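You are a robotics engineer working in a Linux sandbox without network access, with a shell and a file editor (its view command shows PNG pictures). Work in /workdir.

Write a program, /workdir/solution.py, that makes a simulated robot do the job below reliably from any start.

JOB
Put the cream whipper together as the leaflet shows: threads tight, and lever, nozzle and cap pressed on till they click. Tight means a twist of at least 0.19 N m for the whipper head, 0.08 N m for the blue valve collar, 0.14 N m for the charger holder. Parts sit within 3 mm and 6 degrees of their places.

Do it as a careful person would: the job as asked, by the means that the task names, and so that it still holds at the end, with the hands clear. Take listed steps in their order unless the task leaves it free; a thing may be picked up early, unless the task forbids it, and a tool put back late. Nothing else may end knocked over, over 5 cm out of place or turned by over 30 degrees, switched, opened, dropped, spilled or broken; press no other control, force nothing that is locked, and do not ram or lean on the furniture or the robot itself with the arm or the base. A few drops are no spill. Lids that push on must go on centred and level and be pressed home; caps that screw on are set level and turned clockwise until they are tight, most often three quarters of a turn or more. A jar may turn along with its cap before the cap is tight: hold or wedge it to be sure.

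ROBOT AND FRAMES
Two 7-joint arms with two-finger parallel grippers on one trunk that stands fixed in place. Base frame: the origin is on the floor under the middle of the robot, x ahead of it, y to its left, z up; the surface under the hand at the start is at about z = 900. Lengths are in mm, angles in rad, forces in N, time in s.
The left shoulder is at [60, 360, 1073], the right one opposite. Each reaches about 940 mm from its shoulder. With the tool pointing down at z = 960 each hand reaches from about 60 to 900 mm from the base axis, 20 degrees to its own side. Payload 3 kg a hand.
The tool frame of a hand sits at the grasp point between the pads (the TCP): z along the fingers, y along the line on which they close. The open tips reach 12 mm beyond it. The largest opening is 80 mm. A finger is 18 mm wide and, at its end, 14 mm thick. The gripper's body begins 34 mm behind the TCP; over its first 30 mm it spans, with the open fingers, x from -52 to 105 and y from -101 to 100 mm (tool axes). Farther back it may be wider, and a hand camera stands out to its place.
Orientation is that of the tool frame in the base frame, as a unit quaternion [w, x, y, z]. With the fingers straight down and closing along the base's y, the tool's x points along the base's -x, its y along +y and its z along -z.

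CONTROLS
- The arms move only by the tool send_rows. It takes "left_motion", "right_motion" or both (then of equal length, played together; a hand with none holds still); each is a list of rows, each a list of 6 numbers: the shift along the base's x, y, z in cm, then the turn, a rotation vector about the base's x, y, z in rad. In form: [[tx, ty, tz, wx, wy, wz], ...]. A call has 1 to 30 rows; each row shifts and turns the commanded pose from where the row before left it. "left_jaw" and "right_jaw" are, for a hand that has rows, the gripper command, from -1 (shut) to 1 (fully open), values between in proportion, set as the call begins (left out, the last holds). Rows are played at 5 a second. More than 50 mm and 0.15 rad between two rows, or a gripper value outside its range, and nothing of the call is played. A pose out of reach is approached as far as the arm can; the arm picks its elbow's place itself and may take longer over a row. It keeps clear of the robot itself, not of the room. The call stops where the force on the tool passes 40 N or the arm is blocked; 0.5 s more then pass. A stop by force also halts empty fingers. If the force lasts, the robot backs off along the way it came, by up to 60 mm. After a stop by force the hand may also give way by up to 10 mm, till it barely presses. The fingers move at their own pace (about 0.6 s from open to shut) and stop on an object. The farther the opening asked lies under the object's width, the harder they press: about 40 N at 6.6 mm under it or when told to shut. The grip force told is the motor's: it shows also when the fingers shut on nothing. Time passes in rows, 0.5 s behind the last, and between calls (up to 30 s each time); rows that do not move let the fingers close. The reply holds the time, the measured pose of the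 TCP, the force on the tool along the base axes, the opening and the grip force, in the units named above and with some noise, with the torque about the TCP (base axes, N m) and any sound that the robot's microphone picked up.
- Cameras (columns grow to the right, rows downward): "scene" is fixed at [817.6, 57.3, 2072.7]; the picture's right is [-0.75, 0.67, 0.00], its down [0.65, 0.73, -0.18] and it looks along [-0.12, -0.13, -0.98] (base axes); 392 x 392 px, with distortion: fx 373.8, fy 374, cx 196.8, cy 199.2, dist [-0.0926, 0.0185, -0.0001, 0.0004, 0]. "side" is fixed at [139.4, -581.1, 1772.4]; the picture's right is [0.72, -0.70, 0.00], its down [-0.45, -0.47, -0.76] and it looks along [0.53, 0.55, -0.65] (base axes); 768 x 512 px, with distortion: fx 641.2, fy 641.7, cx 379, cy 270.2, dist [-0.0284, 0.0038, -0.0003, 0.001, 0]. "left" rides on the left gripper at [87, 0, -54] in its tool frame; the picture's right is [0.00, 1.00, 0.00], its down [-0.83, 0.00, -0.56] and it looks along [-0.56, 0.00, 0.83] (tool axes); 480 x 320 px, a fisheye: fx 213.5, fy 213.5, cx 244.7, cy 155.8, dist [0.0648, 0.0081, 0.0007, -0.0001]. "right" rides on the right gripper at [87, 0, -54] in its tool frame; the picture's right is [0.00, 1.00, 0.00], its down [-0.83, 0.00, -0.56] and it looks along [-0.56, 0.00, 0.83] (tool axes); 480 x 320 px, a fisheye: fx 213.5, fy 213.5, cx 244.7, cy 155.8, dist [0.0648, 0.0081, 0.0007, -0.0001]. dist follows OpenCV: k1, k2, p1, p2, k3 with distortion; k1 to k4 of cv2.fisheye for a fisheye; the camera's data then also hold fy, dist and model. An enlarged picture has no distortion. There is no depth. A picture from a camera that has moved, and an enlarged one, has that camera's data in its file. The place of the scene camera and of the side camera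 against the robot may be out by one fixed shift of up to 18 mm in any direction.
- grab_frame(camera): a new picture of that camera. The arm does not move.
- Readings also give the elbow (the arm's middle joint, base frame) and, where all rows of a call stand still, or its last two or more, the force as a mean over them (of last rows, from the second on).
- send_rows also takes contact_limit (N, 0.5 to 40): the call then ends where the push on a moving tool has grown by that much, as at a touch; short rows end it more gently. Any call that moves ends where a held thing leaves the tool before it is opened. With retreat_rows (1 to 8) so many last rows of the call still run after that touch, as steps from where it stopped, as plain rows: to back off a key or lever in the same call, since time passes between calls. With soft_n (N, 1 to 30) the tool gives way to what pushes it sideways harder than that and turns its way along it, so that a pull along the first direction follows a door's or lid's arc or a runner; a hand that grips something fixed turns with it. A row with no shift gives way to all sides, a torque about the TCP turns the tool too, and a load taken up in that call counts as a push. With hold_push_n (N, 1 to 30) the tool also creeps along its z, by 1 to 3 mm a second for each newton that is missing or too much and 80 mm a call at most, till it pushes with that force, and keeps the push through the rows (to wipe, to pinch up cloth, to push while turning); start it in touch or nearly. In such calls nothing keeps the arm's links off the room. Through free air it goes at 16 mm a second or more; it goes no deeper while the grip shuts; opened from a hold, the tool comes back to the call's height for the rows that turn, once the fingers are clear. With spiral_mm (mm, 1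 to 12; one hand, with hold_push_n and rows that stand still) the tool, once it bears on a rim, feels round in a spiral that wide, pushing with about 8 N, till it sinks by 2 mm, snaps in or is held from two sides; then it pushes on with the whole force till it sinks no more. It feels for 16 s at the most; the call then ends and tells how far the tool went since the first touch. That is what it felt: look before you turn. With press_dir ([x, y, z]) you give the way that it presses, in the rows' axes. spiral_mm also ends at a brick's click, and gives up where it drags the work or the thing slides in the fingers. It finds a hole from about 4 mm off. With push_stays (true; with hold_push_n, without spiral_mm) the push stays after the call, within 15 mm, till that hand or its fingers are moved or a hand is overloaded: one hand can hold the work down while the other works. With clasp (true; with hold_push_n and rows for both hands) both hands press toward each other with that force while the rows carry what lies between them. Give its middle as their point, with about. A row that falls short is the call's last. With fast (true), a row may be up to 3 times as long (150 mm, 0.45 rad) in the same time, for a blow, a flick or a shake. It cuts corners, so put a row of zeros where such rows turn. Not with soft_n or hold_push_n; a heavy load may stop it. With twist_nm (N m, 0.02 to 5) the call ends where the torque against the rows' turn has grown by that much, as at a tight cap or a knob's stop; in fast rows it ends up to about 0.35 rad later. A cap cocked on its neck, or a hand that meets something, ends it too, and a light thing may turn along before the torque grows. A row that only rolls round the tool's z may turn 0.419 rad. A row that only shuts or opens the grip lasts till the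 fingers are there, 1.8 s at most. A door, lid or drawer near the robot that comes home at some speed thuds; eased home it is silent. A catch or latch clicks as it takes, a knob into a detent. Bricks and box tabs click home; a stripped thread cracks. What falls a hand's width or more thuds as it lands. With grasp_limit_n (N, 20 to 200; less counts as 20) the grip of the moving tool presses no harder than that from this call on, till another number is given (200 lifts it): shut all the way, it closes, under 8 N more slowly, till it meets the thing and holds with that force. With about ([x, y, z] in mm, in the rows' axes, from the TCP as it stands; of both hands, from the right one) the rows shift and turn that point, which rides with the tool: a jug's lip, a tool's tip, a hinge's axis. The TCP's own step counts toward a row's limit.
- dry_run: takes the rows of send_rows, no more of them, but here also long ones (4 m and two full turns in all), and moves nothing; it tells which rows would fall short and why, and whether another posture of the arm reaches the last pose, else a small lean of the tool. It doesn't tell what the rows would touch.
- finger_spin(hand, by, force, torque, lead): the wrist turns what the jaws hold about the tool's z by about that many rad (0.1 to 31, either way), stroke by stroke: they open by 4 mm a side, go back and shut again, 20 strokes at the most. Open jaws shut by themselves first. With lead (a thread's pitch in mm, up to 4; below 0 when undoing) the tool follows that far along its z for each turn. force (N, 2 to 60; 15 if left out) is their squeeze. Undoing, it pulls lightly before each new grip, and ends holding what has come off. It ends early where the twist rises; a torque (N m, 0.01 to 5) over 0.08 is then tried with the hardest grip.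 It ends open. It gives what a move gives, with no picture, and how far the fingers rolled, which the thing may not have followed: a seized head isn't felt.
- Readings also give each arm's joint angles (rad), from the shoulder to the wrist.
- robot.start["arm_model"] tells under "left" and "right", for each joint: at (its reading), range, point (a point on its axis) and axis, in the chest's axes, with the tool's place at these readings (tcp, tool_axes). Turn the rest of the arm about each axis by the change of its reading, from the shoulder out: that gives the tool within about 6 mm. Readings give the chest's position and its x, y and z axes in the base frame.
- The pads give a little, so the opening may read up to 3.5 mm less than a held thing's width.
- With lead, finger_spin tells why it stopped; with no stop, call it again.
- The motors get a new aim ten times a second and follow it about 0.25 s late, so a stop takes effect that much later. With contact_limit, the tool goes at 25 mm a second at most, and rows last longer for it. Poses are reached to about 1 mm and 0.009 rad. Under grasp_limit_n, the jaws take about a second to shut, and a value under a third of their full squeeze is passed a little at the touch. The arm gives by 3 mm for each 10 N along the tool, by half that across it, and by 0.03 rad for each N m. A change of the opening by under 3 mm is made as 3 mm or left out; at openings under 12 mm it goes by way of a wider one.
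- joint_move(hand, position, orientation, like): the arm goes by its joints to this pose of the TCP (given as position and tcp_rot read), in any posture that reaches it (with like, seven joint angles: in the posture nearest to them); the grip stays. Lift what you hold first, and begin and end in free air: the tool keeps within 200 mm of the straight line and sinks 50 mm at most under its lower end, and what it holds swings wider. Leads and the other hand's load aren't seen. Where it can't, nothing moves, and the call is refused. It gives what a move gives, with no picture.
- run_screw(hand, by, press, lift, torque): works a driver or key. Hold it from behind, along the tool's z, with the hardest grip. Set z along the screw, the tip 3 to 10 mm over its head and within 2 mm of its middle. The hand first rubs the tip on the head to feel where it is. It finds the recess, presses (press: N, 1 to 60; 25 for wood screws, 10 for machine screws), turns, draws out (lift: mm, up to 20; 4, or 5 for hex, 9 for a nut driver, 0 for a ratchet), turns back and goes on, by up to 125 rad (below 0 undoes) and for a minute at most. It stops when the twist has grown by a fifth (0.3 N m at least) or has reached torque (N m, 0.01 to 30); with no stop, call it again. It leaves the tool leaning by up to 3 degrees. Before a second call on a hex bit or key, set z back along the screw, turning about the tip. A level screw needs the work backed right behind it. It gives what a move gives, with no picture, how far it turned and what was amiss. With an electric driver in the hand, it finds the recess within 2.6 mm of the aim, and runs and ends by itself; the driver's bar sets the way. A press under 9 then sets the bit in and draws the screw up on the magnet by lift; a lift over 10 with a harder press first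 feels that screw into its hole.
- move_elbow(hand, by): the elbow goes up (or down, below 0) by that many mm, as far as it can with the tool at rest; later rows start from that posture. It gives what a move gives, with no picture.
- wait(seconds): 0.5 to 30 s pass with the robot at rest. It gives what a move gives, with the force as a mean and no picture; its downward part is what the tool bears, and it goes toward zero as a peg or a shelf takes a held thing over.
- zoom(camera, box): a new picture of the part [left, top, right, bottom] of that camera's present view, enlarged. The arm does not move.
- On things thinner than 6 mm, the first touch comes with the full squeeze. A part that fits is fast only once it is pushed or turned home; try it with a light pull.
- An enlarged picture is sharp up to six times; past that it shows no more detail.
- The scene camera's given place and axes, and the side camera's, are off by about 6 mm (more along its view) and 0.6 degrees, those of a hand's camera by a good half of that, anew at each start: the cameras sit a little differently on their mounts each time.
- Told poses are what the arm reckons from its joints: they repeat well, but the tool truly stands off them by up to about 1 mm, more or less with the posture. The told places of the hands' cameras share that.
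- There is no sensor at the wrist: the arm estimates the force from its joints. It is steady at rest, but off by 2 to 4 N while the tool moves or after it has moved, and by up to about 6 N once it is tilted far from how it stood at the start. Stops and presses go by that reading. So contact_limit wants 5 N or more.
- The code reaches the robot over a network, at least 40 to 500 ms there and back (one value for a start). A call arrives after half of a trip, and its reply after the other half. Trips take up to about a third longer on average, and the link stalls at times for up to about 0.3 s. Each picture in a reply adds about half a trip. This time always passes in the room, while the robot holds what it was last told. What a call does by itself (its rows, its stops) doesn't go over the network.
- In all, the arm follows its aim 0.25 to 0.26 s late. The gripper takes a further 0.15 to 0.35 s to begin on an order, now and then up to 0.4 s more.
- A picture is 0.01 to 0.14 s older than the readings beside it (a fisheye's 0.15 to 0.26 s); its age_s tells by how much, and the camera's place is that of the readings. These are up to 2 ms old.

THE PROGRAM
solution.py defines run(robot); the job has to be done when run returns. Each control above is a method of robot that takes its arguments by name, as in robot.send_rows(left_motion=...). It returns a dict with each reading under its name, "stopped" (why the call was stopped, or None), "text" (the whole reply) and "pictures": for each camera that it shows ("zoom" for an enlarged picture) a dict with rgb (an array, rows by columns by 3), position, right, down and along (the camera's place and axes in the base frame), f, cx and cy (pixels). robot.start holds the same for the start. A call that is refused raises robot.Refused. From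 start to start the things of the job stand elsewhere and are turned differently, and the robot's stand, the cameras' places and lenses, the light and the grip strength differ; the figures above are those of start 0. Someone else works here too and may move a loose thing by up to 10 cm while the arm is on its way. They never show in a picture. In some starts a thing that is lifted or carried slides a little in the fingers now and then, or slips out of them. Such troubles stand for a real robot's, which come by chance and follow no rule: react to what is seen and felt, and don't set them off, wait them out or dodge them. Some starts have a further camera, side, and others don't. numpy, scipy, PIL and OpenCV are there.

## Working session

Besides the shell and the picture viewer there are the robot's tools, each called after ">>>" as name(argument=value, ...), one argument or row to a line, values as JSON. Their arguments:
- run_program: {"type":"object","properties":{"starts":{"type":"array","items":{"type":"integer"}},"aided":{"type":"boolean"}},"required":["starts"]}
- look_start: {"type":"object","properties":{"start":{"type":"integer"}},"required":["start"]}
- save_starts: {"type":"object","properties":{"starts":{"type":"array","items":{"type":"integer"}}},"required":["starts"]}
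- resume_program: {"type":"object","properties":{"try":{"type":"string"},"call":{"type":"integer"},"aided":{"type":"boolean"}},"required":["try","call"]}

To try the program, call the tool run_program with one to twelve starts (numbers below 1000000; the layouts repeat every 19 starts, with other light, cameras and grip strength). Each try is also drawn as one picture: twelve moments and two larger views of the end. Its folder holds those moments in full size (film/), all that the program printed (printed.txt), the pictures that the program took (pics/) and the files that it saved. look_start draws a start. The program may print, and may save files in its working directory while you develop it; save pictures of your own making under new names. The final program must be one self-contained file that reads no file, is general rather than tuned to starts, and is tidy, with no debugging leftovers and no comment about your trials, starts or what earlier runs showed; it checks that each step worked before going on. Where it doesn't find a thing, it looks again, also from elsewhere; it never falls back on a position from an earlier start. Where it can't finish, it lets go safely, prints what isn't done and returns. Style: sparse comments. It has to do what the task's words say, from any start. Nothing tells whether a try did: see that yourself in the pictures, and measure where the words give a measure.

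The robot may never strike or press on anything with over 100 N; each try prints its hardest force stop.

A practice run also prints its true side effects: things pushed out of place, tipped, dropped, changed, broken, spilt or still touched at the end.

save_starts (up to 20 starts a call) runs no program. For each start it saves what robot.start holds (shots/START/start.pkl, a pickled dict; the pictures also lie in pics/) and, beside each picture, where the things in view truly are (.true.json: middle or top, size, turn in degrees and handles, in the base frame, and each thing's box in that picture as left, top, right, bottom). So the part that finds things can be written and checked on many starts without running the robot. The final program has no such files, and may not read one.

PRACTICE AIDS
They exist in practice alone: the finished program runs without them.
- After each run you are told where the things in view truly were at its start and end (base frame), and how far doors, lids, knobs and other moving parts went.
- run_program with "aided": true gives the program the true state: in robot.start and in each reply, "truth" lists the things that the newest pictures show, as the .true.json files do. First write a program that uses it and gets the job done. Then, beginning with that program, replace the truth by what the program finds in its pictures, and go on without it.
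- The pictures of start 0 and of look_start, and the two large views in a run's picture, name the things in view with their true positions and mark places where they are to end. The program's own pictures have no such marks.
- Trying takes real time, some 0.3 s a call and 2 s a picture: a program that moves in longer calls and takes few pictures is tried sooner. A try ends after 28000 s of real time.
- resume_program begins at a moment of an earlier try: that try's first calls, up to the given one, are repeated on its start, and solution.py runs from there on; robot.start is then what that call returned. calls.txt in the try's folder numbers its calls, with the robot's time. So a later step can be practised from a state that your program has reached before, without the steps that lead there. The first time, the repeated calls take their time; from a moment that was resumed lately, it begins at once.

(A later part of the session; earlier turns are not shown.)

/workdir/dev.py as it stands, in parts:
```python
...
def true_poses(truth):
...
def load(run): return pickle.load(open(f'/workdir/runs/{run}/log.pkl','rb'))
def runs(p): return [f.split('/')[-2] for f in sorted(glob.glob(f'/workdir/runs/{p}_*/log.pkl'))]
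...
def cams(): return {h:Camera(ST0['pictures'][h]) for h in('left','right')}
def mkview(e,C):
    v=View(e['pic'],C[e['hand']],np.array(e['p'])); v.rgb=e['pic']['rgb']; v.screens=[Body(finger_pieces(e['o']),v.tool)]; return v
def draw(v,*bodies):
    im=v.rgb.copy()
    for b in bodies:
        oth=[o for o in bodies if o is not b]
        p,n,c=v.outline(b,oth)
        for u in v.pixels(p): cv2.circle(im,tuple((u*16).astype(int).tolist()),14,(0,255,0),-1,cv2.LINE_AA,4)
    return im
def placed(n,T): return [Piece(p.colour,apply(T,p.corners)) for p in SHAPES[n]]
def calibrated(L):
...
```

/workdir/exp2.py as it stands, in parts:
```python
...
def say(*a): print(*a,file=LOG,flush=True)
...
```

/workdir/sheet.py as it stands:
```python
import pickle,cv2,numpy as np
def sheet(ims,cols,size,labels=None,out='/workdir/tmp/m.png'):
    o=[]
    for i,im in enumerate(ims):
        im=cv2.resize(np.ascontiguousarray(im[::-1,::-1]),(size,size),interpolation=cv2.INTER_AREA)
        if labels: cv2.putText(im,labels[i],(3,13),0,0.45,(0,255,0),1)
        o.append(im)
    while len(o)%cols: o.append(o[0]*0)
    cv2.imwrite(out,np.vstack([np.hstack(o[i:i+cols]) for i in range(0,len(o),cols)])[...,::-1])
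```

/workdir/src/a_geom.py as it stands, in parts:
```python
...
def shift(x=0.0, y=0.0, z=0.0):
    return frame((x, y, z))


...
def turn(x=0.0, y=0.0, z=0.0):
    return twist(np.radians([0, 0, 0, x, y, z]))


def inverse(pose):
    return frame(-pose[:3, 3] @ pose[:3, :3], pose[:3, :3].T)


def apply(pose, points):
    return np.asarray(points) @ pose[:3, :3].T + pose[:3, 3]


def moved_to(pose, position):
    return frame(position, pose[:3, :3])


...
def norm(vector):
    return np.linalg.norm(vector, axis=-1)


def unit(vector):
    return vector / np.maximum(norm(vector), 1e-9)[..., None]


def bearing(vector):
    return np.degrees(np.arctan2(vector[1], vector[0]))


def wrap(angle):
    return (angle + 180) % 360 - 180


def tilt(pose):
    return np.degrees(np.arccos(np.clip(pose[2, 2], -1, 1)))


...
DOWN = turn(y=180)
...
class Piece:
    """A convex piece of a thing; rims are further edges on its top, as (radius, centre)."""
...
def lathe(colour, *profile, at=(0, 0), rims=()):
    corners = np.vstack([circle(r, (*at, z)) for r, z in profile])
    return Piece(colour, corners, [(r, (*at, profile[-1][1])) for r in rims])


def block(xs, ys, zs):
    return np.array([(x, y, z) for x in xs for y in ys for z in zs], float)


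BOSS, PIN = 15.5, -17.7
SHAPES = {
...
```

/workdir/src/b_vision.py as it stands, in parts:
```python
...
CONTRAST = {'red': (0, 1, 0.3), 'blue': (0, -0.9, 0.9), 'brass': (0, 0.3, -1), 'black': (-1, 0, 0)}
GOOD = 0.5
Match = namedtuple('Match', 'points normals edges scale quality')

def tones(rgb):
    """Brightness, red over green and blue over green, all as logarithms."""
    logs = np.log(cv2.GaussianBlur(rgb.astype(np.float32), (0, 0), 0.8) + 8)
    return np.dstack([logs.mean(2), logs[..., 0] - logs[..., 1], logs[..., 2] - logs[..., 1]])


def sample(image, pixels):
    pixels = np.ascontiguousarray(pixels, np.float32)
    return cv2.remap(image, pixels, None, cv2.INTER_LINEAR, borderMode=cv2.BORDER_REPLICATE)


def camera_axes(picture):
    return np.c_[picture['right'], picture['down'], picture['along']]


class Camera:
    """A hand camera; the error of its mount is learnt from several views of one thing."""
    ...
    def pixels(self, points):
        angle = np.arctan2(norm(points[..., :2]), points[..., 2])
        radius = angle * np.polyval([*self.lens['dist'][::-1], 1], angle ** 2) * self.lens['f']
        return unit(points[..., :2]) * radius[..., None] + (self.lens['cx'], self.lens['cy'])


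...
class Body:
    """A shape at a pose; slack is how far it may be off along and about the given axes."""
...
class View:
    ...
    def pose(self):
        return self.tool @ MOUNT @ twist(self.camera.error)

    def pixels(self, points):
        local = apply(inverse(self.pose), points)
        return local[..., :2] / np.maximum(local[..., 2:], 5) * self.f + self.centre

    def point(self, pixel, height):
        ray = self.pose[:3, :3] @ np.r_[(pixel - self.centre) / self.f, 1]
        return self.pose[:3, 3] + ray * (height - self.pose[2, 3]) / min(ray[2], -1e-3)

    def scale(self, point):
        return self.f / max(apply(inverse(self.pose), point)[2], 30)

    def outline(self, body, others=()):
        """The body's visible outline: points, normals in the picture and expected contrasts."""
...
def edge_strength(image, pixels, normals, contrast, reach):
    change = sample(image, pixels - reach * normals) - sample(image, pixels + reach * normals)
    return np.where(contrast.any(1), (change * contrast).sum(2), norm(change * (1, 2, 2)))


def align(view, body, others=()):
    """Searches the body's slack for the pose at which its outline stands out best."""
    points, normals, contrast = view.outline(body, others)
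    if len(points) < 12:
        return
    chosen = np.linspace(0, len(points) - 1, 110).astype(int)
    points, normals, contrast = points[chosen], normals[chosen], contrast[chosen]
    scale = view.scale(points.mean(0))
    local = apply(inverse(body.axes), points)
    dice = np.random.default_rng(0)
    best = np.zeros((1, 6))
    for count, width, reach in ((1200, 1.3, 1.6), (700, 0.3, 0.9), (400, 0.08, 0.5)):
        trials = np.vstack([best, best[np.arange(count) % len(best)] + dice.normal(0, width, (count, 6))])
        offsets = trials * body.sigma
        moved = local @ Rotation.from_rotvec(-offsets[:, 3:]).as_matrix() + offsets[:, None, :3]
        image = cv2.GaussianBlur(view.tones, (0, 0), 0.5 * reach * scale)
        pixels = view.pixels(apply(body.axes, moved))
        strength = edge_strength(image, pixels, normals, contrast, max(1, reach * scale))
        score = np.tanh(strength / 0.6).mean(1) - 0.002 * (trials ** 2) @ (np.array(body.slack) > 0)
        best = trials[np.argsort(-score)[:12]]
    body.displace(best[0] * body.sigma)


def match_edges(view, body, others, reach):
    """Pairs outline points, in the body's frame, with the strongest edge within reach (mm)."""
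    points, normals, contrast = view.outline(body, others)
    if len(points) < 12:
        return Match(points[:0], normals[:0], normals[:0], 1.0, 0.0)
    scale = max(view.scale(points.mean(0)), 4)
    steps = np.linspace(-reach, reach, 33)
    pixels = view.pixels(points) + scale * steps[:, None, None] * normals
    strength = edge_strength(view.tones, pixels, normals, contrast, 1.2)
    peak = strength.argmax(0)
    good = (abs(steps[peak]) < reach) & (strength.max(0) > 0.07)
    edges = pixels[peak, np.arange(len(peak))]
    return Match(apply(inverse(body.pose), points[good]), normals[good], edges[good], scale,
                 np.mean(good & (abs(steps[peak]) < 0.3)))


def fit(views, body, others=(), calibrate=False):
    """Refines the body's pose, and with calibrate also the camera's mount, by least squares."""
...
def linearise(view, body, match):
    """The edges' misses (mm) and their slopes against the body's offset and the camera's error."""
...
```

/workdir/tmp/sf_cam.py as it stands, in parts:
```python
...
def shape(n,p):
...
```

View /workdir/tmp/m.png

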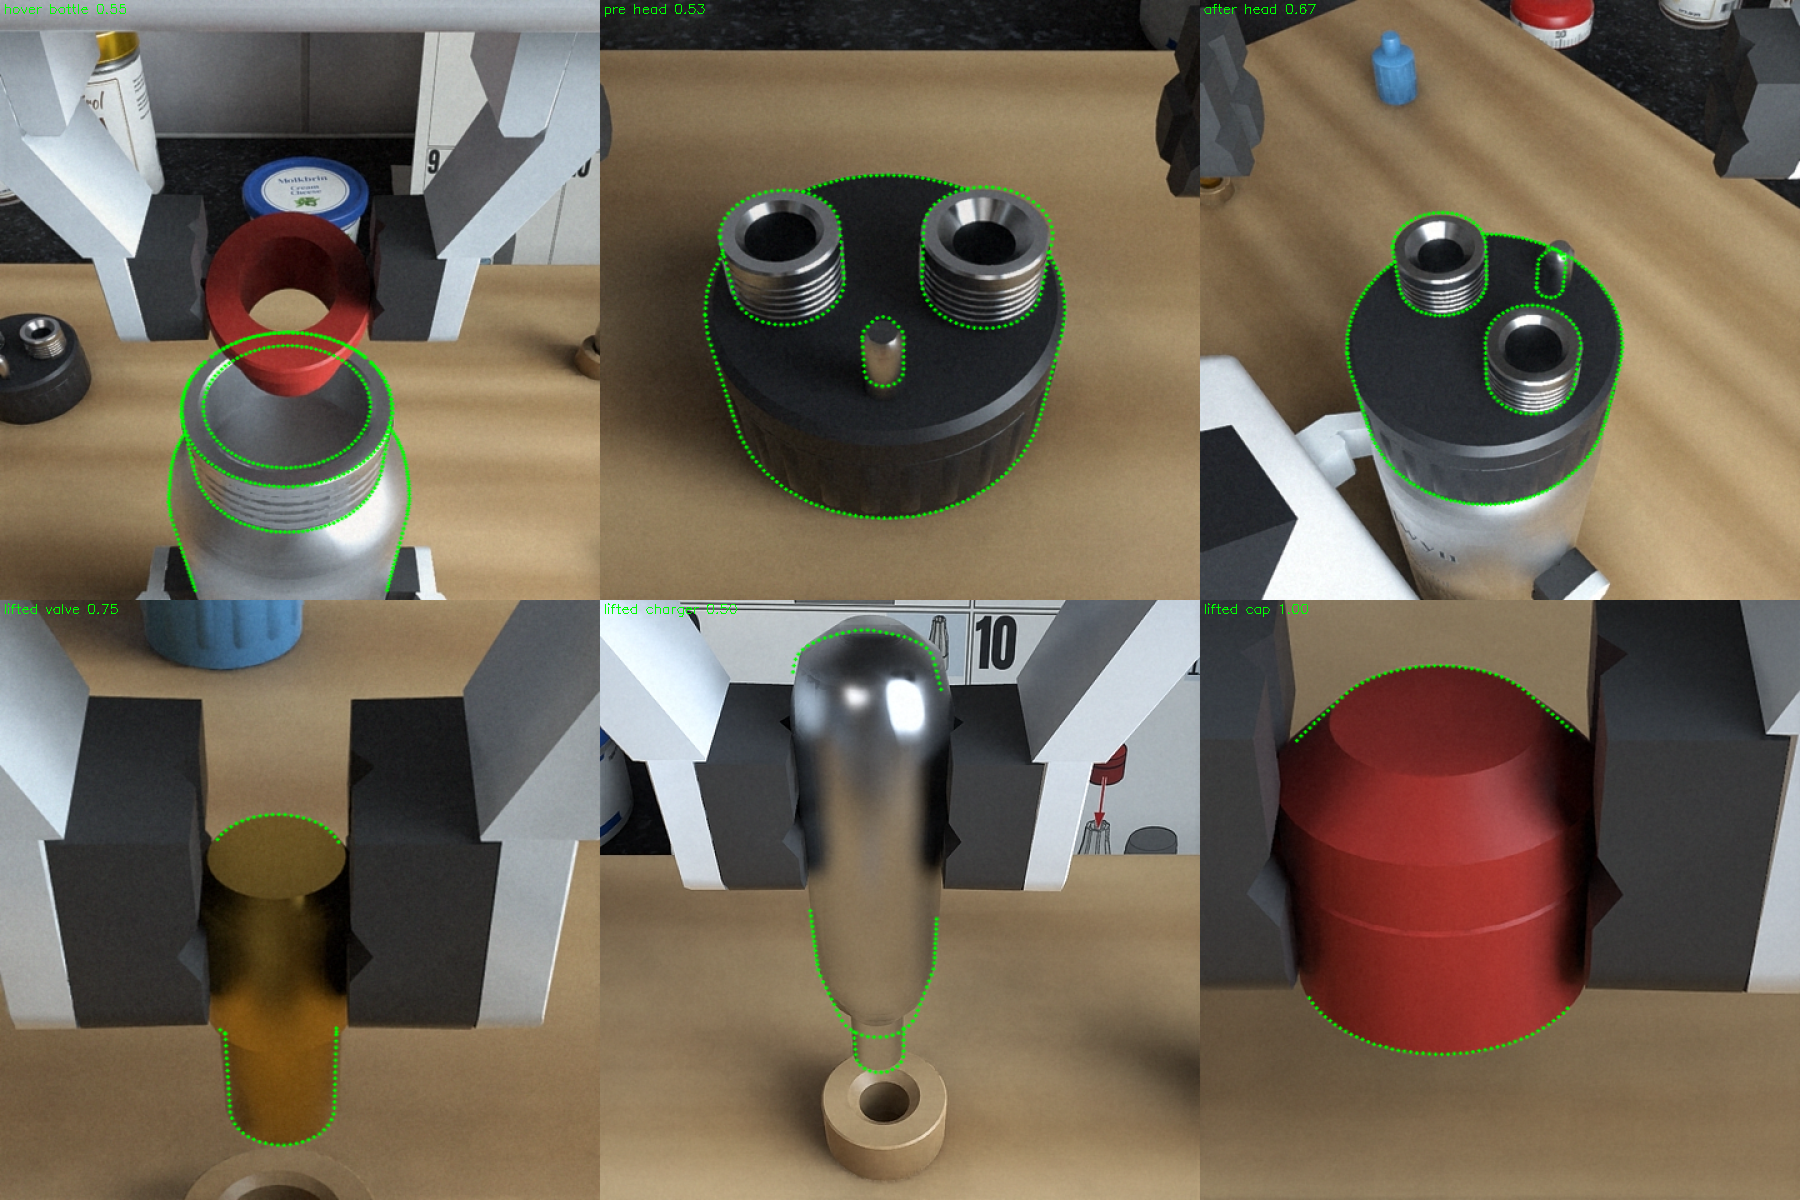

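```bash
cd /workdir && cat > refit.py <<'E'
from dev import *
from scipy.spatial import cKDTree
M={
'head':(lambda p:[lathe('black',(p[0],0),(p[1],p[2]),(p[3],p[4])),lathe('steel',(p[5],p[4]),(p[5],p[6]),at=(0,p[7]),rims=(p[8],)),lathe('steel',(p[9],p[4]),(p[9],p[10]),at=(0,-p[11]),rims=(p[12],)),lathe('steel',(p[13],p[4]),(p[13],p[14]),(p[15],p[16]),at=(p[17],0))],
 [29.2,29.2,23.3,26.5,25.7,8.9,37,15.5,7.2,9.6,37,15.5,7,2.9,34.5,1.9,36.5,-19.3]),
'charger':(lambda p:[lathe('steel',(p[0],0),(p[0],p[1])),lathe('steel',(p[2],p[1]),(p[3],p[4]),(p[5],p[6]),(p[5],p[7]),(p[8],p[9]),(p[10],p[11]))],[4.3,11,4.5,7.5,15,9,21,58.2,7.35,63.5,3.3,66]),
'valve':(lambda p:[lathe('brass',(p[0],0),(p[1],p[2])),lathe('brass',(p[3],p[2]),(p[3],p[4]),(p[5],p[6]))],[4.7,4.9,11,6,23.5,4.7,25.7]),
'bottle':(lambda p:[lathe('steel',(p[0],0),(p[0],p[1]),(p[2],p[3]),(p[4],p[5])),lathe('steel',(p[6],p[5]),(p[6],p[7]),rims=(p[8],p[9]))],[30.1,107.7,28.3,115.4,23.2,121.2,22,137.6,21.5,17.5]),
'nozzle':(lambda p:[lathe('white',(p[0],0),(p[0],p[1]),(p[2],p[3]),(p[4],p[5]))],[9.6,12,8.85,24,5.5,44]),
'holder':(lambda p:[lathe('black',(p[0],0),(p[1],p[2]),(p[3],p[4]),(p[5],p[6]))],[13.2,13.4,65.3,12.2,70,7.5,72]),
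'collar':(lambda p:[lathe('blue',(p[0],0),(p[0],p[1]),(p[2],p[3])),lathe('blue',(p[4],p[3]),(p[4],p[5]),(p[6],p[7]))],[12.5,25.6,9.9,27.5,5.5,36.6,4.5,38.2]),
}
V={n:[] for n in M}
for r in runs('012')+['011_start0','011_start2']:
    L=load(r); C=calibrated(L)
    for e in L:
        n=e['n']; T=true_poses(e['truth']); v=None
        if e['tag'] in('pre','lifted') and n in M and (e['tag'],n)!=('lifted','head') or (e['tag'],n)==('after','head'): v=mkview(e,C)
        if (e['tag'],n)==('hover','gasket'): v=mkview(e,C); v.screens.append(Body([lathe('x',(22,0),(27,11))],T[n])); n='bottle'
        if v is None or n not in T: continue
        if e['tag']=='pre' and n in('valve','charger'): v.screens.append(Body([lathe('x',(11,0),(11,12))],T[n]))
        v.rgb=None; V[n].append((v,T[n]))
for n in sys.argv[1:]:
    f,p=M[n]; p=np.array(p,float); p0=p.copy()
    for it in range(4):
        H=np.eye(len(p))*3; g=3*(p-p0); Q=[]
        sh=[f(p+0.1*np.eye(len(p))[i]) for i in range(len(p))]; s0=f(p)
        for v,T in V[n]:
            b=fit([v],Body(s0,T,(1,1,0.25,0,0,1 if n=='head' else 0))); Q.append(b.quality)
            if b.quality<0.35: continue
            m=match_edges(v,b,(),0.9); Jp,r=linearise(v,b,m); uv=v.pixels(apply(b.pose,m.points)); J=[]
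            for s in sh:
                P,N,_=v.outline(Body(s,b.pose)); u=v.pixels(P); k=cKDTree(np.c_[u,N*8]).query(np.c_[uv,m.normals*8])[1]
                J.append(np.clip(((u[k]-uv)*unit(N[k]+m.normals)).sum(1)/m.scale/0.1,-1.5,1.5))
            J=np.c_[np.array(J).T,Jp[:,:6]]; w=1/(1+(r/(0.5 if it<2 else 0.25))**2); A=J.T@(J*w[:,None]); a=J.T@(w*r); k=len(p)
            A[k:,k:]+=np.diag(b.sigma**-2); a[k:]+=b.offset/b.sigma**2; S=A[:k,k:]@np.linalg.inv(A[k:,k:]); H+=A[:k,:k]-S@A[k:,:k]; g+=a[:k]-S@a[k:]
        p-=np.linalg.solve(H,g)
    print(n,len(Q),np.percentile(Q,[0,50]),p)
E
export PYTHONPATH=.:$PYTHONPATH; time python refit.py head charger valve bottle nozzle holder collar
```

```text
head 30 [0.65 0.77] [ 29.19  29.25  23.46  25.57  26.86   9.05  37.03  15.73   6.61   9.58  37.02  15.17   7.25   2.97  34.93   2.19  36.77 -19.71]
charger 15 [0.26 0.76] [ 4.32 11.13  4.35  7.45 15.36  9.01 21.29 57.93  7.41 62.86  3.1  65.63]
valve 22 [0.83 0.92] [ 4.25  5.15 11.46  5.96 23.47  5.03 25.6 ]
bottle 10 [0.68 0.72] [ 30.36 107.52  28.34 115.48  23.2  122.38  22.12 137.7   22.    18.19]
nozzle 14 [0.69 0.82] [ 9.64 12.    8.98 24.07  5.5  44.09]
holder 14 [0.7  0.91] [13.03 13.47 65.03 12.17 70.17  7.64 72.35]
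collar 16 [0.85 0.93] [12.54 25.54 10.07 27.55  5.61 36.42  4.48 38.16]
real	0m41.666s
user	0m39.832s
sys	0m2.709s
```

```bash
cd /workdir && python - <<'E'
s=open('src/a_geom.py').read()
s=s[:s.index('BOSS, PIN')]+'''VALVE_BOSS, CHARGER_BOSS, PIN = (0, 15.7), (0, -15.2), (-19.7, 0)
SHAPES = {
    'bottle': [lathe('steel', (30.3, 0), (30.3, 107.5), (28.3, 115.5), (23.2, 122.4)),
               lathe('steel', (22.1, 122.4), (22.1, 137.7), rims=(22, 18.2))],
    'gasket': [lathe('red', (16.3, 0), (16.3, 8)), lathe('red', (21.5, 8), (21.5, 11))],
    'head': [lathe('black', (29.2, 0), (29.2, 23.5), (25.6, 26.8)),
             lathe('steel', (9.05, 26.8), (9.05, 37), at=VALVE_BOSS, rims=(6.6,)),
             lathe('steel', (9.6, 26.8), (9.6, 37), at=CHARGER_BOSS, rims=(7.25,)),
             lathe('steel', (3, 26.8), (3, 35), (2.2, 36.8), at=PIN)],
    'valve': [lathe('brass', (4.25, 0), (5.15, 11.5)), lathe('brass', (6, 11.5), (6, 23.5), (5, 25.6))],
    'collar': [lathe('blue', (12.5, 0), (12.5, 25.5), (10.1, 27.5)),
               lathe('blue', (5.6, 27.5), (5.6, 36.4), (4.5, 38.2))],
    'lever': [lathe('blue', (6.5, 0), (6.5, 12.2), (5.6, 15.9)),
              Piece('blue', np.vstack([block([x], [-y, y], [0, 8.2])
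                                       for x, y in ((-4, 4.5), (-40, 7), (-43.8, 4))]))],
    'charger': [lathe('steel', (4.3, 0), (4.3, 11.1)),
                lathe('steel', (4.3, 11.1), (7.45, 15.4), (9, 21.3), (9, 58), (7.4, 62.9), (3.1, 65.6))],
    'holder': [lathe('black', (13, 0), (13.45, 65), (12.2, 70.2), (7.6, 72.3))],
    'nozzle': [lathe('white', (9.6, 0), (9.6, 12), (9, 24), (5.5, 44.1))],
    'cap': [lathe('red', (9.55, 0), (9.55, 12.6), (6, 16))],
}
CUPS = {'valve': [lathe('wood', (10, 0), (10, 8.5))], 'charger': [lathe('wood', (12, 0), (12, 11.5))]}
'''
open('src/a_geom.py','w').write(s)
E
cat >> dev.py <<'E'
SEATS=dict(valve=shift(*VALVE_BOSS,25),collar=shift(*VALVE_BOSS,26.5),lever=shift(*PIN,26.5),charger=shift(*CHARGER_BOSS,25),holder=shift(*CHARGER_BOSS,26.5),nozzle=shift(*VALVE_BOSS,54.5),cap=shift(*VALVE_BOSS,90))
GRIP=dict(gasket=15,head=21,valve=27,collar=26,lever=14,charger=52,holder=58,nozzle=26,cap=14)
E
cat > tmp/a.py <<'E'
from dev import *
import collections
R=collections.defaultdict(list); O=list(SEATS); bad=[]
for r in runs('012'):
    L=load(r); C=calibrated(L)
    for e in L:
        n=e['n']; T=true_poses(e['truth'])
        if e['tag'] not in('hover','after') or n=='gasket' or 'head' not in T or n not in T: continue
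        v=mkview(e,C); k=O.index(n)+(e['tag']=='after') if n in O else 0
        pcs=SHAPES['head']+sum([placed(m,SEATS[m]) for m in O[:k]],[])
        A=Body(pcs,shift(2,-2)@T['head']@turn(z=3),(3,3,0.3,0,0,4)); t=time.process_time()
        if e['tag']=='hover':
            g=v.tool@shift(-5.65 if n=='lever' else 0,0,GRIP[n])@DOWN
            P=Body(SHAPES[n],g,(1,0.2,6,0.2,4,0.5),v.tool)
            if n=='head': A=Body(SHAPES['bottle'],T['bottle'])
            fit([v],P,[A]); d=(P.pose-T[n])[:3,3]
            R['hand '+n].append([*d,tilt(P.pose),P.quality,time.process_time()-t])
            if norm(d)>2.2 or tilt(P.pose)>3: bad.append((draw(v,P),r+n))
            if n=='head': continue
            fit([v],A,[P])
        else:
            fit([v],A)
            if n!='head':
                B=Body(pcs[:-len(SHAPES[n])],A.pose); P=fit([v],Body(SHAPES[n],A.pose@SEATS[n],(.2,.2,3,0,0,3*(n=='lever'))),[B])
                D=inverse(A.pose@SEATS[n])@P.pose; R['seat '+n].append([*D[:3,3],bearing(D[:3,0]),P.quality,0])
        D=inverse(T['head'])@A.pose; R[e['tag']+' '+n].append([*(A.pose-T['head'])[:3,3],bearing(D[:3,0]),A.quality,time.process_time()-t])
for k,v in sorted(R.items()):
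    v=np.array(v); print('%-14s'%k,len(v),'mean',v.mean(0)[:4],'max',abs(v).max(0)[:4],'q %.2f %.2f t %.1f'%(v[:,4].min(),np.median(v[:,4]),v[:,5].mean()))
print([b[1] for b in bad])
if bad: sheet([b[0] for b in bad[:8]],4,400,[b[1] for b in bad])
E
export PYTHONPATH=.:$PYTHONPATH; time python tmp/a.py
```

```text
after cap      8 mean [-0.01 -0.06 -0.32  0.01] max [0.66 0.64 0.54 1.22] q 0.55 0.63 t 0.2
after charger  5 mean [ 0.19  0.03 -0.2  -0.05] max [0.54 1.02 0.25 0.75] q 0.55 0.61 t 0.2
after collar   6 mean [ 0.28 -0.25  0.03 -0.66] max [0.85 0.75 0.17 1.24] q 0.71 0.77 t 0.1
after head     16 mean [0.22 0.1  0.04 0.02] max [0.91 1.11 0.39 1.  ] q 0.65 0.78 t 0.1
after holder   10 mean [ 0.03 -0.21 -0.39 -0.36] max [0.48 1.04 0.58 1.04] q 0.54 0.66 t 0.2
after lever    10 mean [-0.   -0.03 -0.28  0.08] max [0.71 0.83 0.49 1.14] q 0.55 0.66 t 0.2
after nozzle   4 mean [-0.11  0.2  -0.16  0.06] max [0.86 0.99 0.39 0.54] q 0.53 0.58 t 0.2
after valve    6 mean [ 0.09 -0.05  0.01 -0.09] max [0.41 0.56 0.13 0.56] q 0.77 0.79 t 0.1
hand cap       4 mean [ 0.13 -0.24  0.26  0.96] max [0.29 0.7  0.48 1.45] q 0.67 0.75 t 0.0
hand charger   5 mean [0.06 0.82 0.85 1.29] max [0.75 4.72 1.49 4.92] q 0.60 0.77 t 0.1
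hand collar    6 mean [-0.01 -0.18  0.58  1.19] max [0.68 0.8  0.97 2.09] q 0.48 0.68 t 0.1
hand head      8 mean [-0.27  0.01 -0.32  2.03] max [0.85 0.37 4.21 8.17] q 0.31 0.56 t 0.1
hand holder    5 mean [ 0.12 -1.65  2.2   1.56] max [ 0.76  4.78 10.97  4.77] q 0.38 0.69 t 0.1
hand lever     6 mean [ 1.23 -0.12  0.83  0.97] max [1.78 1.02 1.15 1.62] q 0.62 0.73 t 0.1
hand nozzle    4 mean [-0.03  0.16 -0.23  0.69] max [0.4  1.11 0.69 1.27] q 0.76 0.82 t 0.1
hand valve     6 mean [ 0.4  -0.09  0.09  1.45] max [1.01 0.5  0.65 1.94] q 0.63 0.85 t 0.0
hover cap      4 mean [-0.02 -0.53 -0.08 -0.48] max [0.67 0.88 0.1  1.04] q 0.59 0.63 t 0.2
hover charger  5 mean [ 0.01 -0.58 -0.12 -0.47] max [0.36 0.73 0.21 0.94] q 0.55 0.66 t 0.2
hover collar   6 mean [ 0.29  0.01  0.05 -0.09] max [0.82 0.46 0.12 0.68] q 0.76 0.78 t 0.1
hover holder   5 mean [ 0.12 -0.55 -0.08 -0.16] max [0.72 1.09 0.13 0.7 ] q 0.49 0.54 t 0.2
hover lever    6 mean [-0.3   0.01 -0.01  2.9 ] max [0.81 0.81 0.14 3.69] q 0.75 0.83 t 0.1
hover nozzle   4 mean [-0.17  0.14 -0.08 -0.76] max [0.91 0.83 0.25 1.43] q 0.62 0.68 t 0.2
hover valve    6 mean [0.08 0.12 0.21 0.1 ] max [0.4  0.48 0.42 0.72] q 0.75 0.81 t 0.1
seat cap       8 mean [-0.08 -0.08  0.72  0.  ] max [0.35 0.26 1.23 0.  ] q 0.67 0.84 t 0.0
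seat charger   5 mean [ 0.02 -0.05  1.36  0.  ] max [0.05 0.17 5.8  0.  ] q 0.20 0.76 t 0.0
seat collar    6 mean [ 0.08  0.07 -0.08  0.  ] max [0.1  0.12 0.2  0.  ] q 0.60 0.80 t 0.0
seat holder    10 mean [-0.   -0.01 -0.19  0.  ] max [0.16 0.1  3.17 0.  ] q 0.52 0.83 t 0.0
seat lever     10 mean [ 0.   -0.01 -0.34  0.33] max [0.02 0.08 0.89 1.52] q 0.32 0.69 t 0.0
seat nozzle    4 mean [ 0.02 -0.07  0.68  0.  ] max [0.05 0.14 1.53 0.  ] q 0.40 0.67 t 0.0
seat valve     6 mean [ 0.01  0.09 -0.07  0.  ] max [0.02 0.17 0.42 0.  ] q 0.78 0.81 t 0.0
['012_start15holder', '012_start2charger', '012_start2holder', '012_start20head']
real	0m20.156s
user	0m19.960s
sys	0m0.758s
```

View /workdir/tmp/m.png

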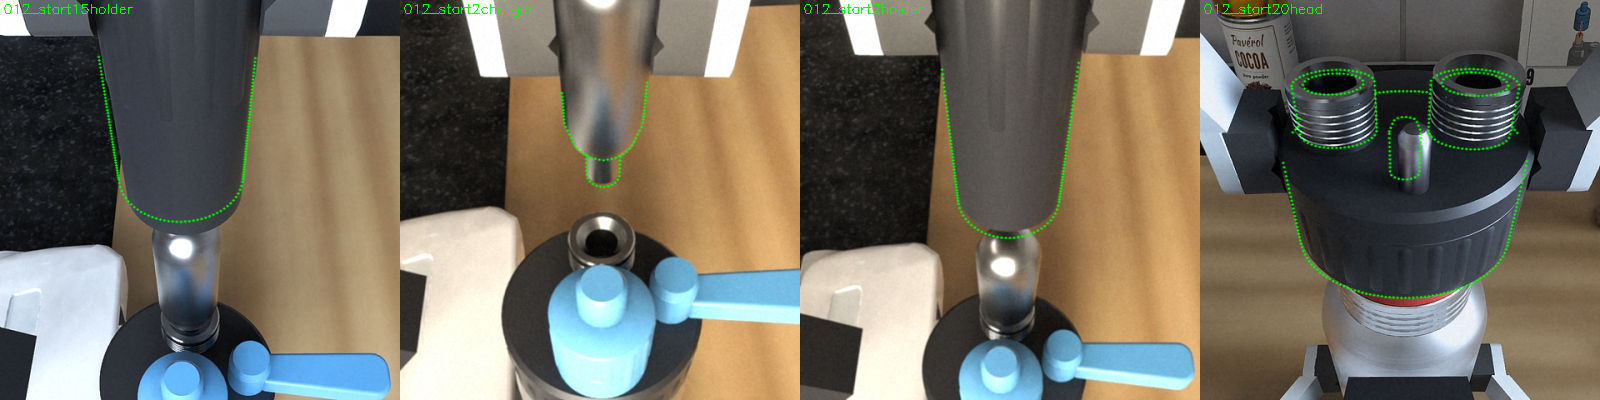

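```bash
cd /workdir && python - <<'E'
s=open('src/b_vision.py').read()
s=s.replace('''    return np.where(contrast.any(1), (change * contrast).sum(2), norm(change * (1, 2, 2)))
''','''    plain = np.sqrt(change ** 2 @ np.float32([1, 4, 4]))
    return np.maximum(np.einsum('ijk,jk->ij', change, contrast), plain * np.where(contrast.any(1), 0.3, 1))


def fair_shares(normals):
    """Weights that give the top, bottom and sides of an outline a like say."""
    quarter = np.round(bearing(normals.T) / 90).astype(int) % 4
    shares = 1 / (np.bincount(quarter)[quarter] + 0.04 * len(normals))
    return shares / shares.sum()
''')
s=s.replace('''np.linspace(0, len(points) - 1, 110).astype(int)''','''np.searchsorted(np.cumsum(fair_shares(normals)), np.linspace(0, 0.999, 100))''')
s=s.replace("np.mean(good & (abs(steps[peak]) < 0.3)))","fair_shares(normals) @ (good & (abs(steps[peak]) < 0.3)))")
s+='''

def bounds(name, pose=np.eye(4)):
    corners = apply(pose, np.vstack([piece.corners for piece in SHAPES[name]]))
    return corners.min(0), corners.max(0)


def middle(name, pose):
    return np.mean(bounds(name, pose), axis=0)


def best_of(bodies):
    return max(bodies, key=lambda body: body.quality)


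def resting_poses(name, overturned):
    """The ways in which a part may stand, or lie, as (orientation, slack of its three angles)."""
    around = [turn(z=yaw) for yaw in range(0, 360, 45)]
    if not overturned:
        return [(pose, (0, 0, 15)) for pose in around] if name in KEYED else [(np.eye(4), (0, 0, 0))]
    rolls = (90, 180, 270) if name == 'lever' else (90, 30) if name in CUPS else (90,)
    poses = [pose @ turn(x=roll) for roll in rolls for pose in around]
    poses += [pose @ turn(x=180) for pose in around[:8 if name == 'head' else 1]]
    return [(pose, (15, 15, 15) if tilt(pose) < 45 else (4, 4, 15)) for pose in poses]


def recognise(views, name, pixel, floor, others=()):
    """The pose of a part that shows at a pixel of the first view and rests at the given height."""
    bodies = []
    for overturned in (False, True):
        for pose, angles in resting_poses(name, overturned):
            low, high = bounds(name, pose)
            mirrors = name in ('bottle', 'charger') and not overturned
            seen = np.r_[(low + high)[:2] / 2, low[2] + (high - low)[2] * (0.8 if mirrors else 0.55)]
            pose = moved_to(pose, views[0].point(pixel, floor + seen[2] - low[2]) - seen)
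            slack = np.array([7, 7, 1 if overturned else 0, *angles])
            cup = [Body(CUPS[name], pose)] if name in CUPS and not overturned else []
            body = fit(views, Body(SHAPES[name], pose, slack), [*others, *cup])
            if body.quality > 0.3:
                cup = [Body(CUPS[name], body.pose) for _ in cup]
                body = fit(views, Body(SHAPES[name], body.pose, slack / 3), [*others, *cup])
            body.quality -= 0.08 * overturned
            bodies.append(body)
        if best_of(bodies).quality > SURE or name == 'bottle':
            break
    return best_of(bodies)


def patches(view, name, board, floor=BOARD):
    """Pixels at the middles of patches that have the part's colour and about its size."""
    rows, columns = np.mgrid[:view.size[1], :view.size[0]]
    ground = view.point(np.dstack([columns, rows]), BOARD)
    on_board = board.margin(ground) > 5
    light, red, blue = np.moveaxis(cv2.GaussianBlur(view.tones, (0, 0), 0.8), 2, 0)
    wood = np.median(view.tones[on_board & (red - blue > 0.25)], axis=0) if on_board.any() else WOOD
    grey = (red - blue < wood[1] - wood[2] - 0.22) & (red - blue > -0.35)
    black = (light < wood[0] - 0.7) & (red - blue < wood[1] - wood[2] - 0.1) & (red - blue > -0.35)
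    mask = {'red': red - wood[1] > 0.45,
            'blue': red - blue < -0.35,
            'brass': (blue < wood[2] - 0.3) & (red - wood[1] < 0.4),
            'black': black,
            'white': grey & ~black,
            'steel': grey}[SHAPES[name][0].colour]
    mask &= ~on_board if floor < BOARD else on_board
    count, _, stats, middles = cv2.connectedComponentsWithStats(mask.astype(np.uint8))
    found = []
    for index in range(1, count):
        area = stats[index, cv2.CC_STAT_AREA] / view.scale(view.point(middles[index], floor + 20)) ** 2
        found.append((abs(np.log(area / AREAS[name])), index, area))
    return [(middles[index], area) for misfit, index, area in sorted(found)[:5] if misfit < 1.6]


class Board:
    """The wooden board, as the largest wood-coloured rectangle in the hand cameras' pictures."""

    def __init__(self, pictures):
        xs, ys = np.mgrid[200:1200:4, -900:900:4]
        ground = np.dstack([xs, ys, 0 * xs + BOARD])
        wood = np.zeros(xs.shape, bool)
        for picture in pictures:
            local = (ground - picture['position']) @ camera_axes(picture)
            pixels = Camera(picture).pixels(local)
            light, red, blue = np.moveaxis(sample(tones(picture['rgb']), pixels), 2, 0)
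            inside = ((pixels > 0) & (pixels < picture['rgb'].shape[1::-1])).all(2)
            wood |= inside & (light > 4.3) & (red - blue > 0.3) & (red < 0.45) & (blue < -0.17)
        wood = cv2.morphologyEx(wood.astype(np.uint8), cv2.MORPH_OPEN, np.ones((9, 9)))
        blobs = cv2.findContours(wood, cv2.RETR_EXTERNAL, cv2.CHAIN_APPROX_NONE)[0]
        rim = max(blobs, key=cv2.contourArea, default=np.zeros((1, 1, 2), int))[:, 0]
        centre, size, angle = cv2.minAreaRect(ground[rim[:, 1], rim[:, 0], :2].astype(np.float32))
        if abs(wrap(2 * angle)) > 90:
            size, angle = size[::-1], angle - 90
        self.pose = shift(*centre, BOARD) @ turn(z=wrap(2 * angle) / 2)
        self.half = np.array(size) / 2

    def margin(self, points):
        """How far inside the board's edge the points lie, seen from above."""
        return (self.half - abs(apply(inverse(self.pose), points)[..., :2])).min(-1)


def pose_in_hand(view, name, held, others=()):
    """Where a held part is in the tool frame: as it was, unless a slid pose fits clearly better."""
    def tried(change, slack):
        return fit([view], Body(SHAPES[name], view.tool @ change @ held, slack, view.tool), others)

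    same = tried(np.eye(4), (0.3, 0.3, 0.3, 0.2, 0.3, 0.5))
    slid = best_of([tried(turn(y=lean) @ shift(z=drop), (0.7, 0.3, 3, 0.2, 3, 1))
                    for drop in (2, 8, 14, 21) for lean in (-6, 0, 6)])
    if slid.quality > max(same.quality + 0.12, 0.45):
        return inverse(view.tool) @ slid.pose, slid.quality
    return held, same.quality
'''
s=s.replace("GOOD = 0.5\n","""WOOD = (4.8, 0.2, -0.33)
AREAS = {'bottle': 6000, 'gasket': 1000, 'head': 2600, 'valve': 150, 'collar': 800, 'lever': 600,
         'charger': 400, 'holder': 1500, 'nozzle': 500, 'cap': 330}
KEYED = ('head', 'lever')
GOOD, SURE = 0.45, 0.65
""")
s=s.replace('''        ray = self.pose[:3, :3] @ np.r_[(pixel - self.centre) / self.f, 1]
        return self.pose[:3, 3] + ray * (height - self.pose[2, 3]) / min(ray[2], -1e-3)
''','''        ray = (pixel - self.centre) / self.f @ self.pose[:3, :2].T + self.pose[:3, 2]
        return self.pose[:3, 3] + ray * (height - self.pose[2, 3]) / np.minimum(ray[..., 2:], -1e-3)
''')
open('src/b_vision.py','w').write(s)
s=open('refit.py').read()
s=s.replace("M={\n","""M={
'lever':(lambda p:[lathe('blue',(p[0],0),(p[0],p[1]),(p[2],p[3])),Piece('blue',np.vstack([block([x],[-y,y],[p[4],p[5]]) for x,y in ((-4,p[6]),(p[7],p[8]),(p[9],p[10]),(p[11],p[12]))]))],[6.5,12.2,5.6,15.9,0.5,8.2,4.5,-40,7,-42.7,6,-43.8,3.5]),
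""")
open('refit.py','w').write(s)
E
export PYTHONPATH=.:$PYTHONPATH; python refit.py lever
cat > tmp/a.py <<'E'
from dev import *
import json,collections
o=[]
for s in range(19):
    st=pickle.load(open(f'shots/{s}/start.pkl','rb')); b=Board([st['pictures'][h] for h in('left','right')]); o.append([*((b.pose[:2,3]-[685,40]+25)%50-25),*b.half,bearing(b.pose[:,0])])
print(np.min(o,0),np.max(o,0))
A=collections.defaultdict(list)
for r in runs('010'):
    st=pickle.load(open(f'shots/{r[9:]}/start.pkl','rb')); B=Board([st['pictures'][h] for h in('left','right')]); L=load(r); C=cams(); t=time.process_time()
    for e in L[:2]:
        v=mkview(e,C)
        for n in SHAPES:
            for px,area in patches(v,n,B):
                b=recognise([v],n,px,BOARD); d=norm(middle(n,b.pose)[:2]-e['all'][n][:2])
                if d<25: A[n].append((area,d,b.quality,tilt(b.pose)))
                elif b.quality>0.4: print(r[9:],n,'false q%.2f t%d a%d'%(b.quality,tilt(b.pose),area),min(e['all'],key=lambda k:norm(e['all'][k][:2]-b.pose[:2,3])),end='; ')
    print('%.1fs'%(time.process_time()-t))
for n,v in A.items(): v=np.array(v); print(n,len(v),v.min(0),v.max(0))
E
time python tmp/a.py
```

```text
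lever 16 [0.45 0.99] [  6.56  12.32   5.63  16.02   0.64   8.23   5.06 -39.94   7.12 -42.34   5.78 -43.73   3.37]
[ -9.    -9.27 153.19 386.     0.  ] [  0.07   6.   163.86 396.17   0.75]
0 charger false q0.52 t18 a289 collar; 0 charger false q0.56 t88 a82 charger; 0 nozzle false q0.48 t0 a289 collar; 0 nozzle false q0.65 t0 a229 head; 0 nozzle false q0.61 t0 a223 head; 0 cap false q0.70 t0 a1069 gasket; 0 charger false q0.60 t26 a357 nozzle; 0 charger false q0.44 t37 a289 lever; 0 charger false q0.48 t21 a960 holder; 0 nozzle false q0.50 t90 a273 lever; 0 nozzle false q0.64 t0 a220 charger; 13.4s
1 charger false q0.48 t19 a372 collar; 1 charger false q0.41 t39 a90 valve; 1 nozzle false q0.44 t0 a372 collar; 1 nozzle false q0.50 t0 a286 head; 1 nozzle false q0.44 t0 a269 head; 1 cap false q0.68 t0 a1086 gasket; 1 charger false q0.41 t37 a360 lever; 1 charger false q0.77 t30 a445 nozzle; 1 charger false q0.43 t32 a672 cap; 1 charger false q0.57 t0 a1062 holder; 1 nozzle false q0.52 t90 a360 lever; 16.4s
10 charger false q0.53 t21 a355 collar; 10 charger false q0.48 t14 a101 gasket; 10 nozzle false q0.48 t0 a355 collar; 10 nozzle false q0.51 t0 a340 head; 10 cap false q0.81 t0 a1065 gasket; 10 charger false q0.79 t26 a425 nozzle; 10 charger false q0.44 t14 a293 lever; 10 charger false q0.46 t91 a1206 holder; 10 nozzle false q0.50 t89 a293 lever; 14.1s
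13 charger false q0.45 t91 a347 lever; 13 charger false q0.54 t20 a282 collar; 13 charger false q0.50 t0 a1505 gasket; 13 holder false q0.41 t89 a1535 gasket; 13 nozzle false q0.61 t88 a347 bottle; 13 nozzle false q0.44 t0 a282 collar; 13 nozzle false q0.53 t0 a275 head; 13 nozzle false q0.50 t177 a274 head; 13 cap false q0.59 t89 a1086 gasket; 13 head false q0.44 t87 a724 lever; 13 charger false q0.87 t26 a364 nozzle; 13 charger false q0.41 t40 a357 lever; 13 charger false q0.42 t92 a1088 holder; 13 holder false q0.42 t89 a724 lever; 13 nozzle false q0.44 t89 a357 lever; 20.5s
15 charger false q0.49 t19 a292 collar; 15 charger false q0.46 t30 a896 valve; 15 nozzle false q0.46 t0 a292 collar; 15 nozzle false q0.51 t89 a268 head; 15 nozzle false q0.53 t178 a226 head; 15 cap false q0.67 t0 a1062 gasket; 15 charger false q0.78 t26 a368 nozzle; 15 charger false q0.48 t45 a284 lever; 15 charger false q0.47 t25 a1186 holder; 15 nozzle false q0.42 t90 a263 lever; 15 nozzle false q0.61 t0 a249 charger; 15.0s
17 charger false q0.51 t20 a366 collar; 17 nozzle false q0.40 t0 a366 collar; 17 nozzle false q0.45 t0 a365 head; 17 nozzle false q0.50 t0 a330 head; 17 cap false q0.65 t89 a1059 gasket; 17 head false q0.42 t90 a1236 lever; 17 charger false q0.42 t15 a404 lever; 17 charger false q0.75 t0 a456 nozzle; 17 charger false q0.43 t0 a988 lever; 17 charger false q0.46 t24 a1156 holder; 17 holder false q0.41 t176 a1236 lever; 17 nozzle false q0.49 t89 a404 lever; 14.1s
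4 charger false q0.53 t18 a369 collar; 4 nozzle false q0.49 t0 a369 collar; 4 nozzle false q0.67 t0 a186 head; 4 nozzle false q0.48 t178 a172 head; 4 cap false q0.65 t0 a977 gasket; 4 charger false q0.78 t25 a361 nozzle; 4 charger false q0.46 t38 a464 lever; 4 charger false q0.49 t30 a762 holder; 4 nozzle false q0.42 t89 a464 lever; 14.2s
8 head false q0.40 t87 a608 valve; 8 charger false q0.41 t0 a424 valve; 8 charger false q0.50 t21 a330 collar; 8 charger false q0.65 t88 a83 holder; 8 holder false q0.46 t177 a1941 head; 8 holder false q0.50 t91 a608 valve; 8 nozzle false q0.59 t0 a355 head; 8 nozzle false q0.55 t0 a330 collar; 8 cap false q0.58 t0 a1144 gasket; 8 head false q0.41 t89 a2136 lever; 8 charger false q0.45 t39 a369 lever; 8 charger false q0.84 t26 a458 nozzle; 8 charger false q0.50 t0 a1174 holder; 8 charger false q0.51 t0 a1861 lever; 8 holder false q0.41 t89 a2136 lever; 8 nozzle false q0.49 t90 a369 lever; 8 nozzle false q0.44 t0 a303 charger; 8 nozzle false q0.54 t0 a162 holder; 18.6s
bottle 16 [4595.14    1.34    0.4     0.  ] [8690.77   13.87    0.75    0.  ]
gasket 8 [977.49   0.65   0.92   0.  ] [1144.4     4.88    1.      0.  ]
head 8 [1631.09    1.71    0.48    0.  ] [2055.61    7.32    0.69  178.98]
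valve 8 [129.49   1.67   0.78   0.  ] [161.84   5.12   1.     0.  ]
collar 8 [542.73   1.13   1.     0.  ] [733.57   5.24   1.     0.  ]
lever 8 [444.76   0.51   0.9    0.  ] [658.81   7.33   1.     0.  ]
charger 7 [220.82   1.6    0.46   0.  ] [303.82  20.96   0.73  34.74]
holder 8 [1143.39    0.72    0.9     0.  ] [1503.83    6.06    1.      0.  ]
nozzle 8 [345.34   0.62   0.52   0.  ] [456.06   5.88   0.92   0.  ]
cap 8 [286.52   1.14   0.73   0.  ] [340.03   5.85   1.     0.  ]
real	2m3.829s
user	2m6.018s
sys	0m2.344s
```

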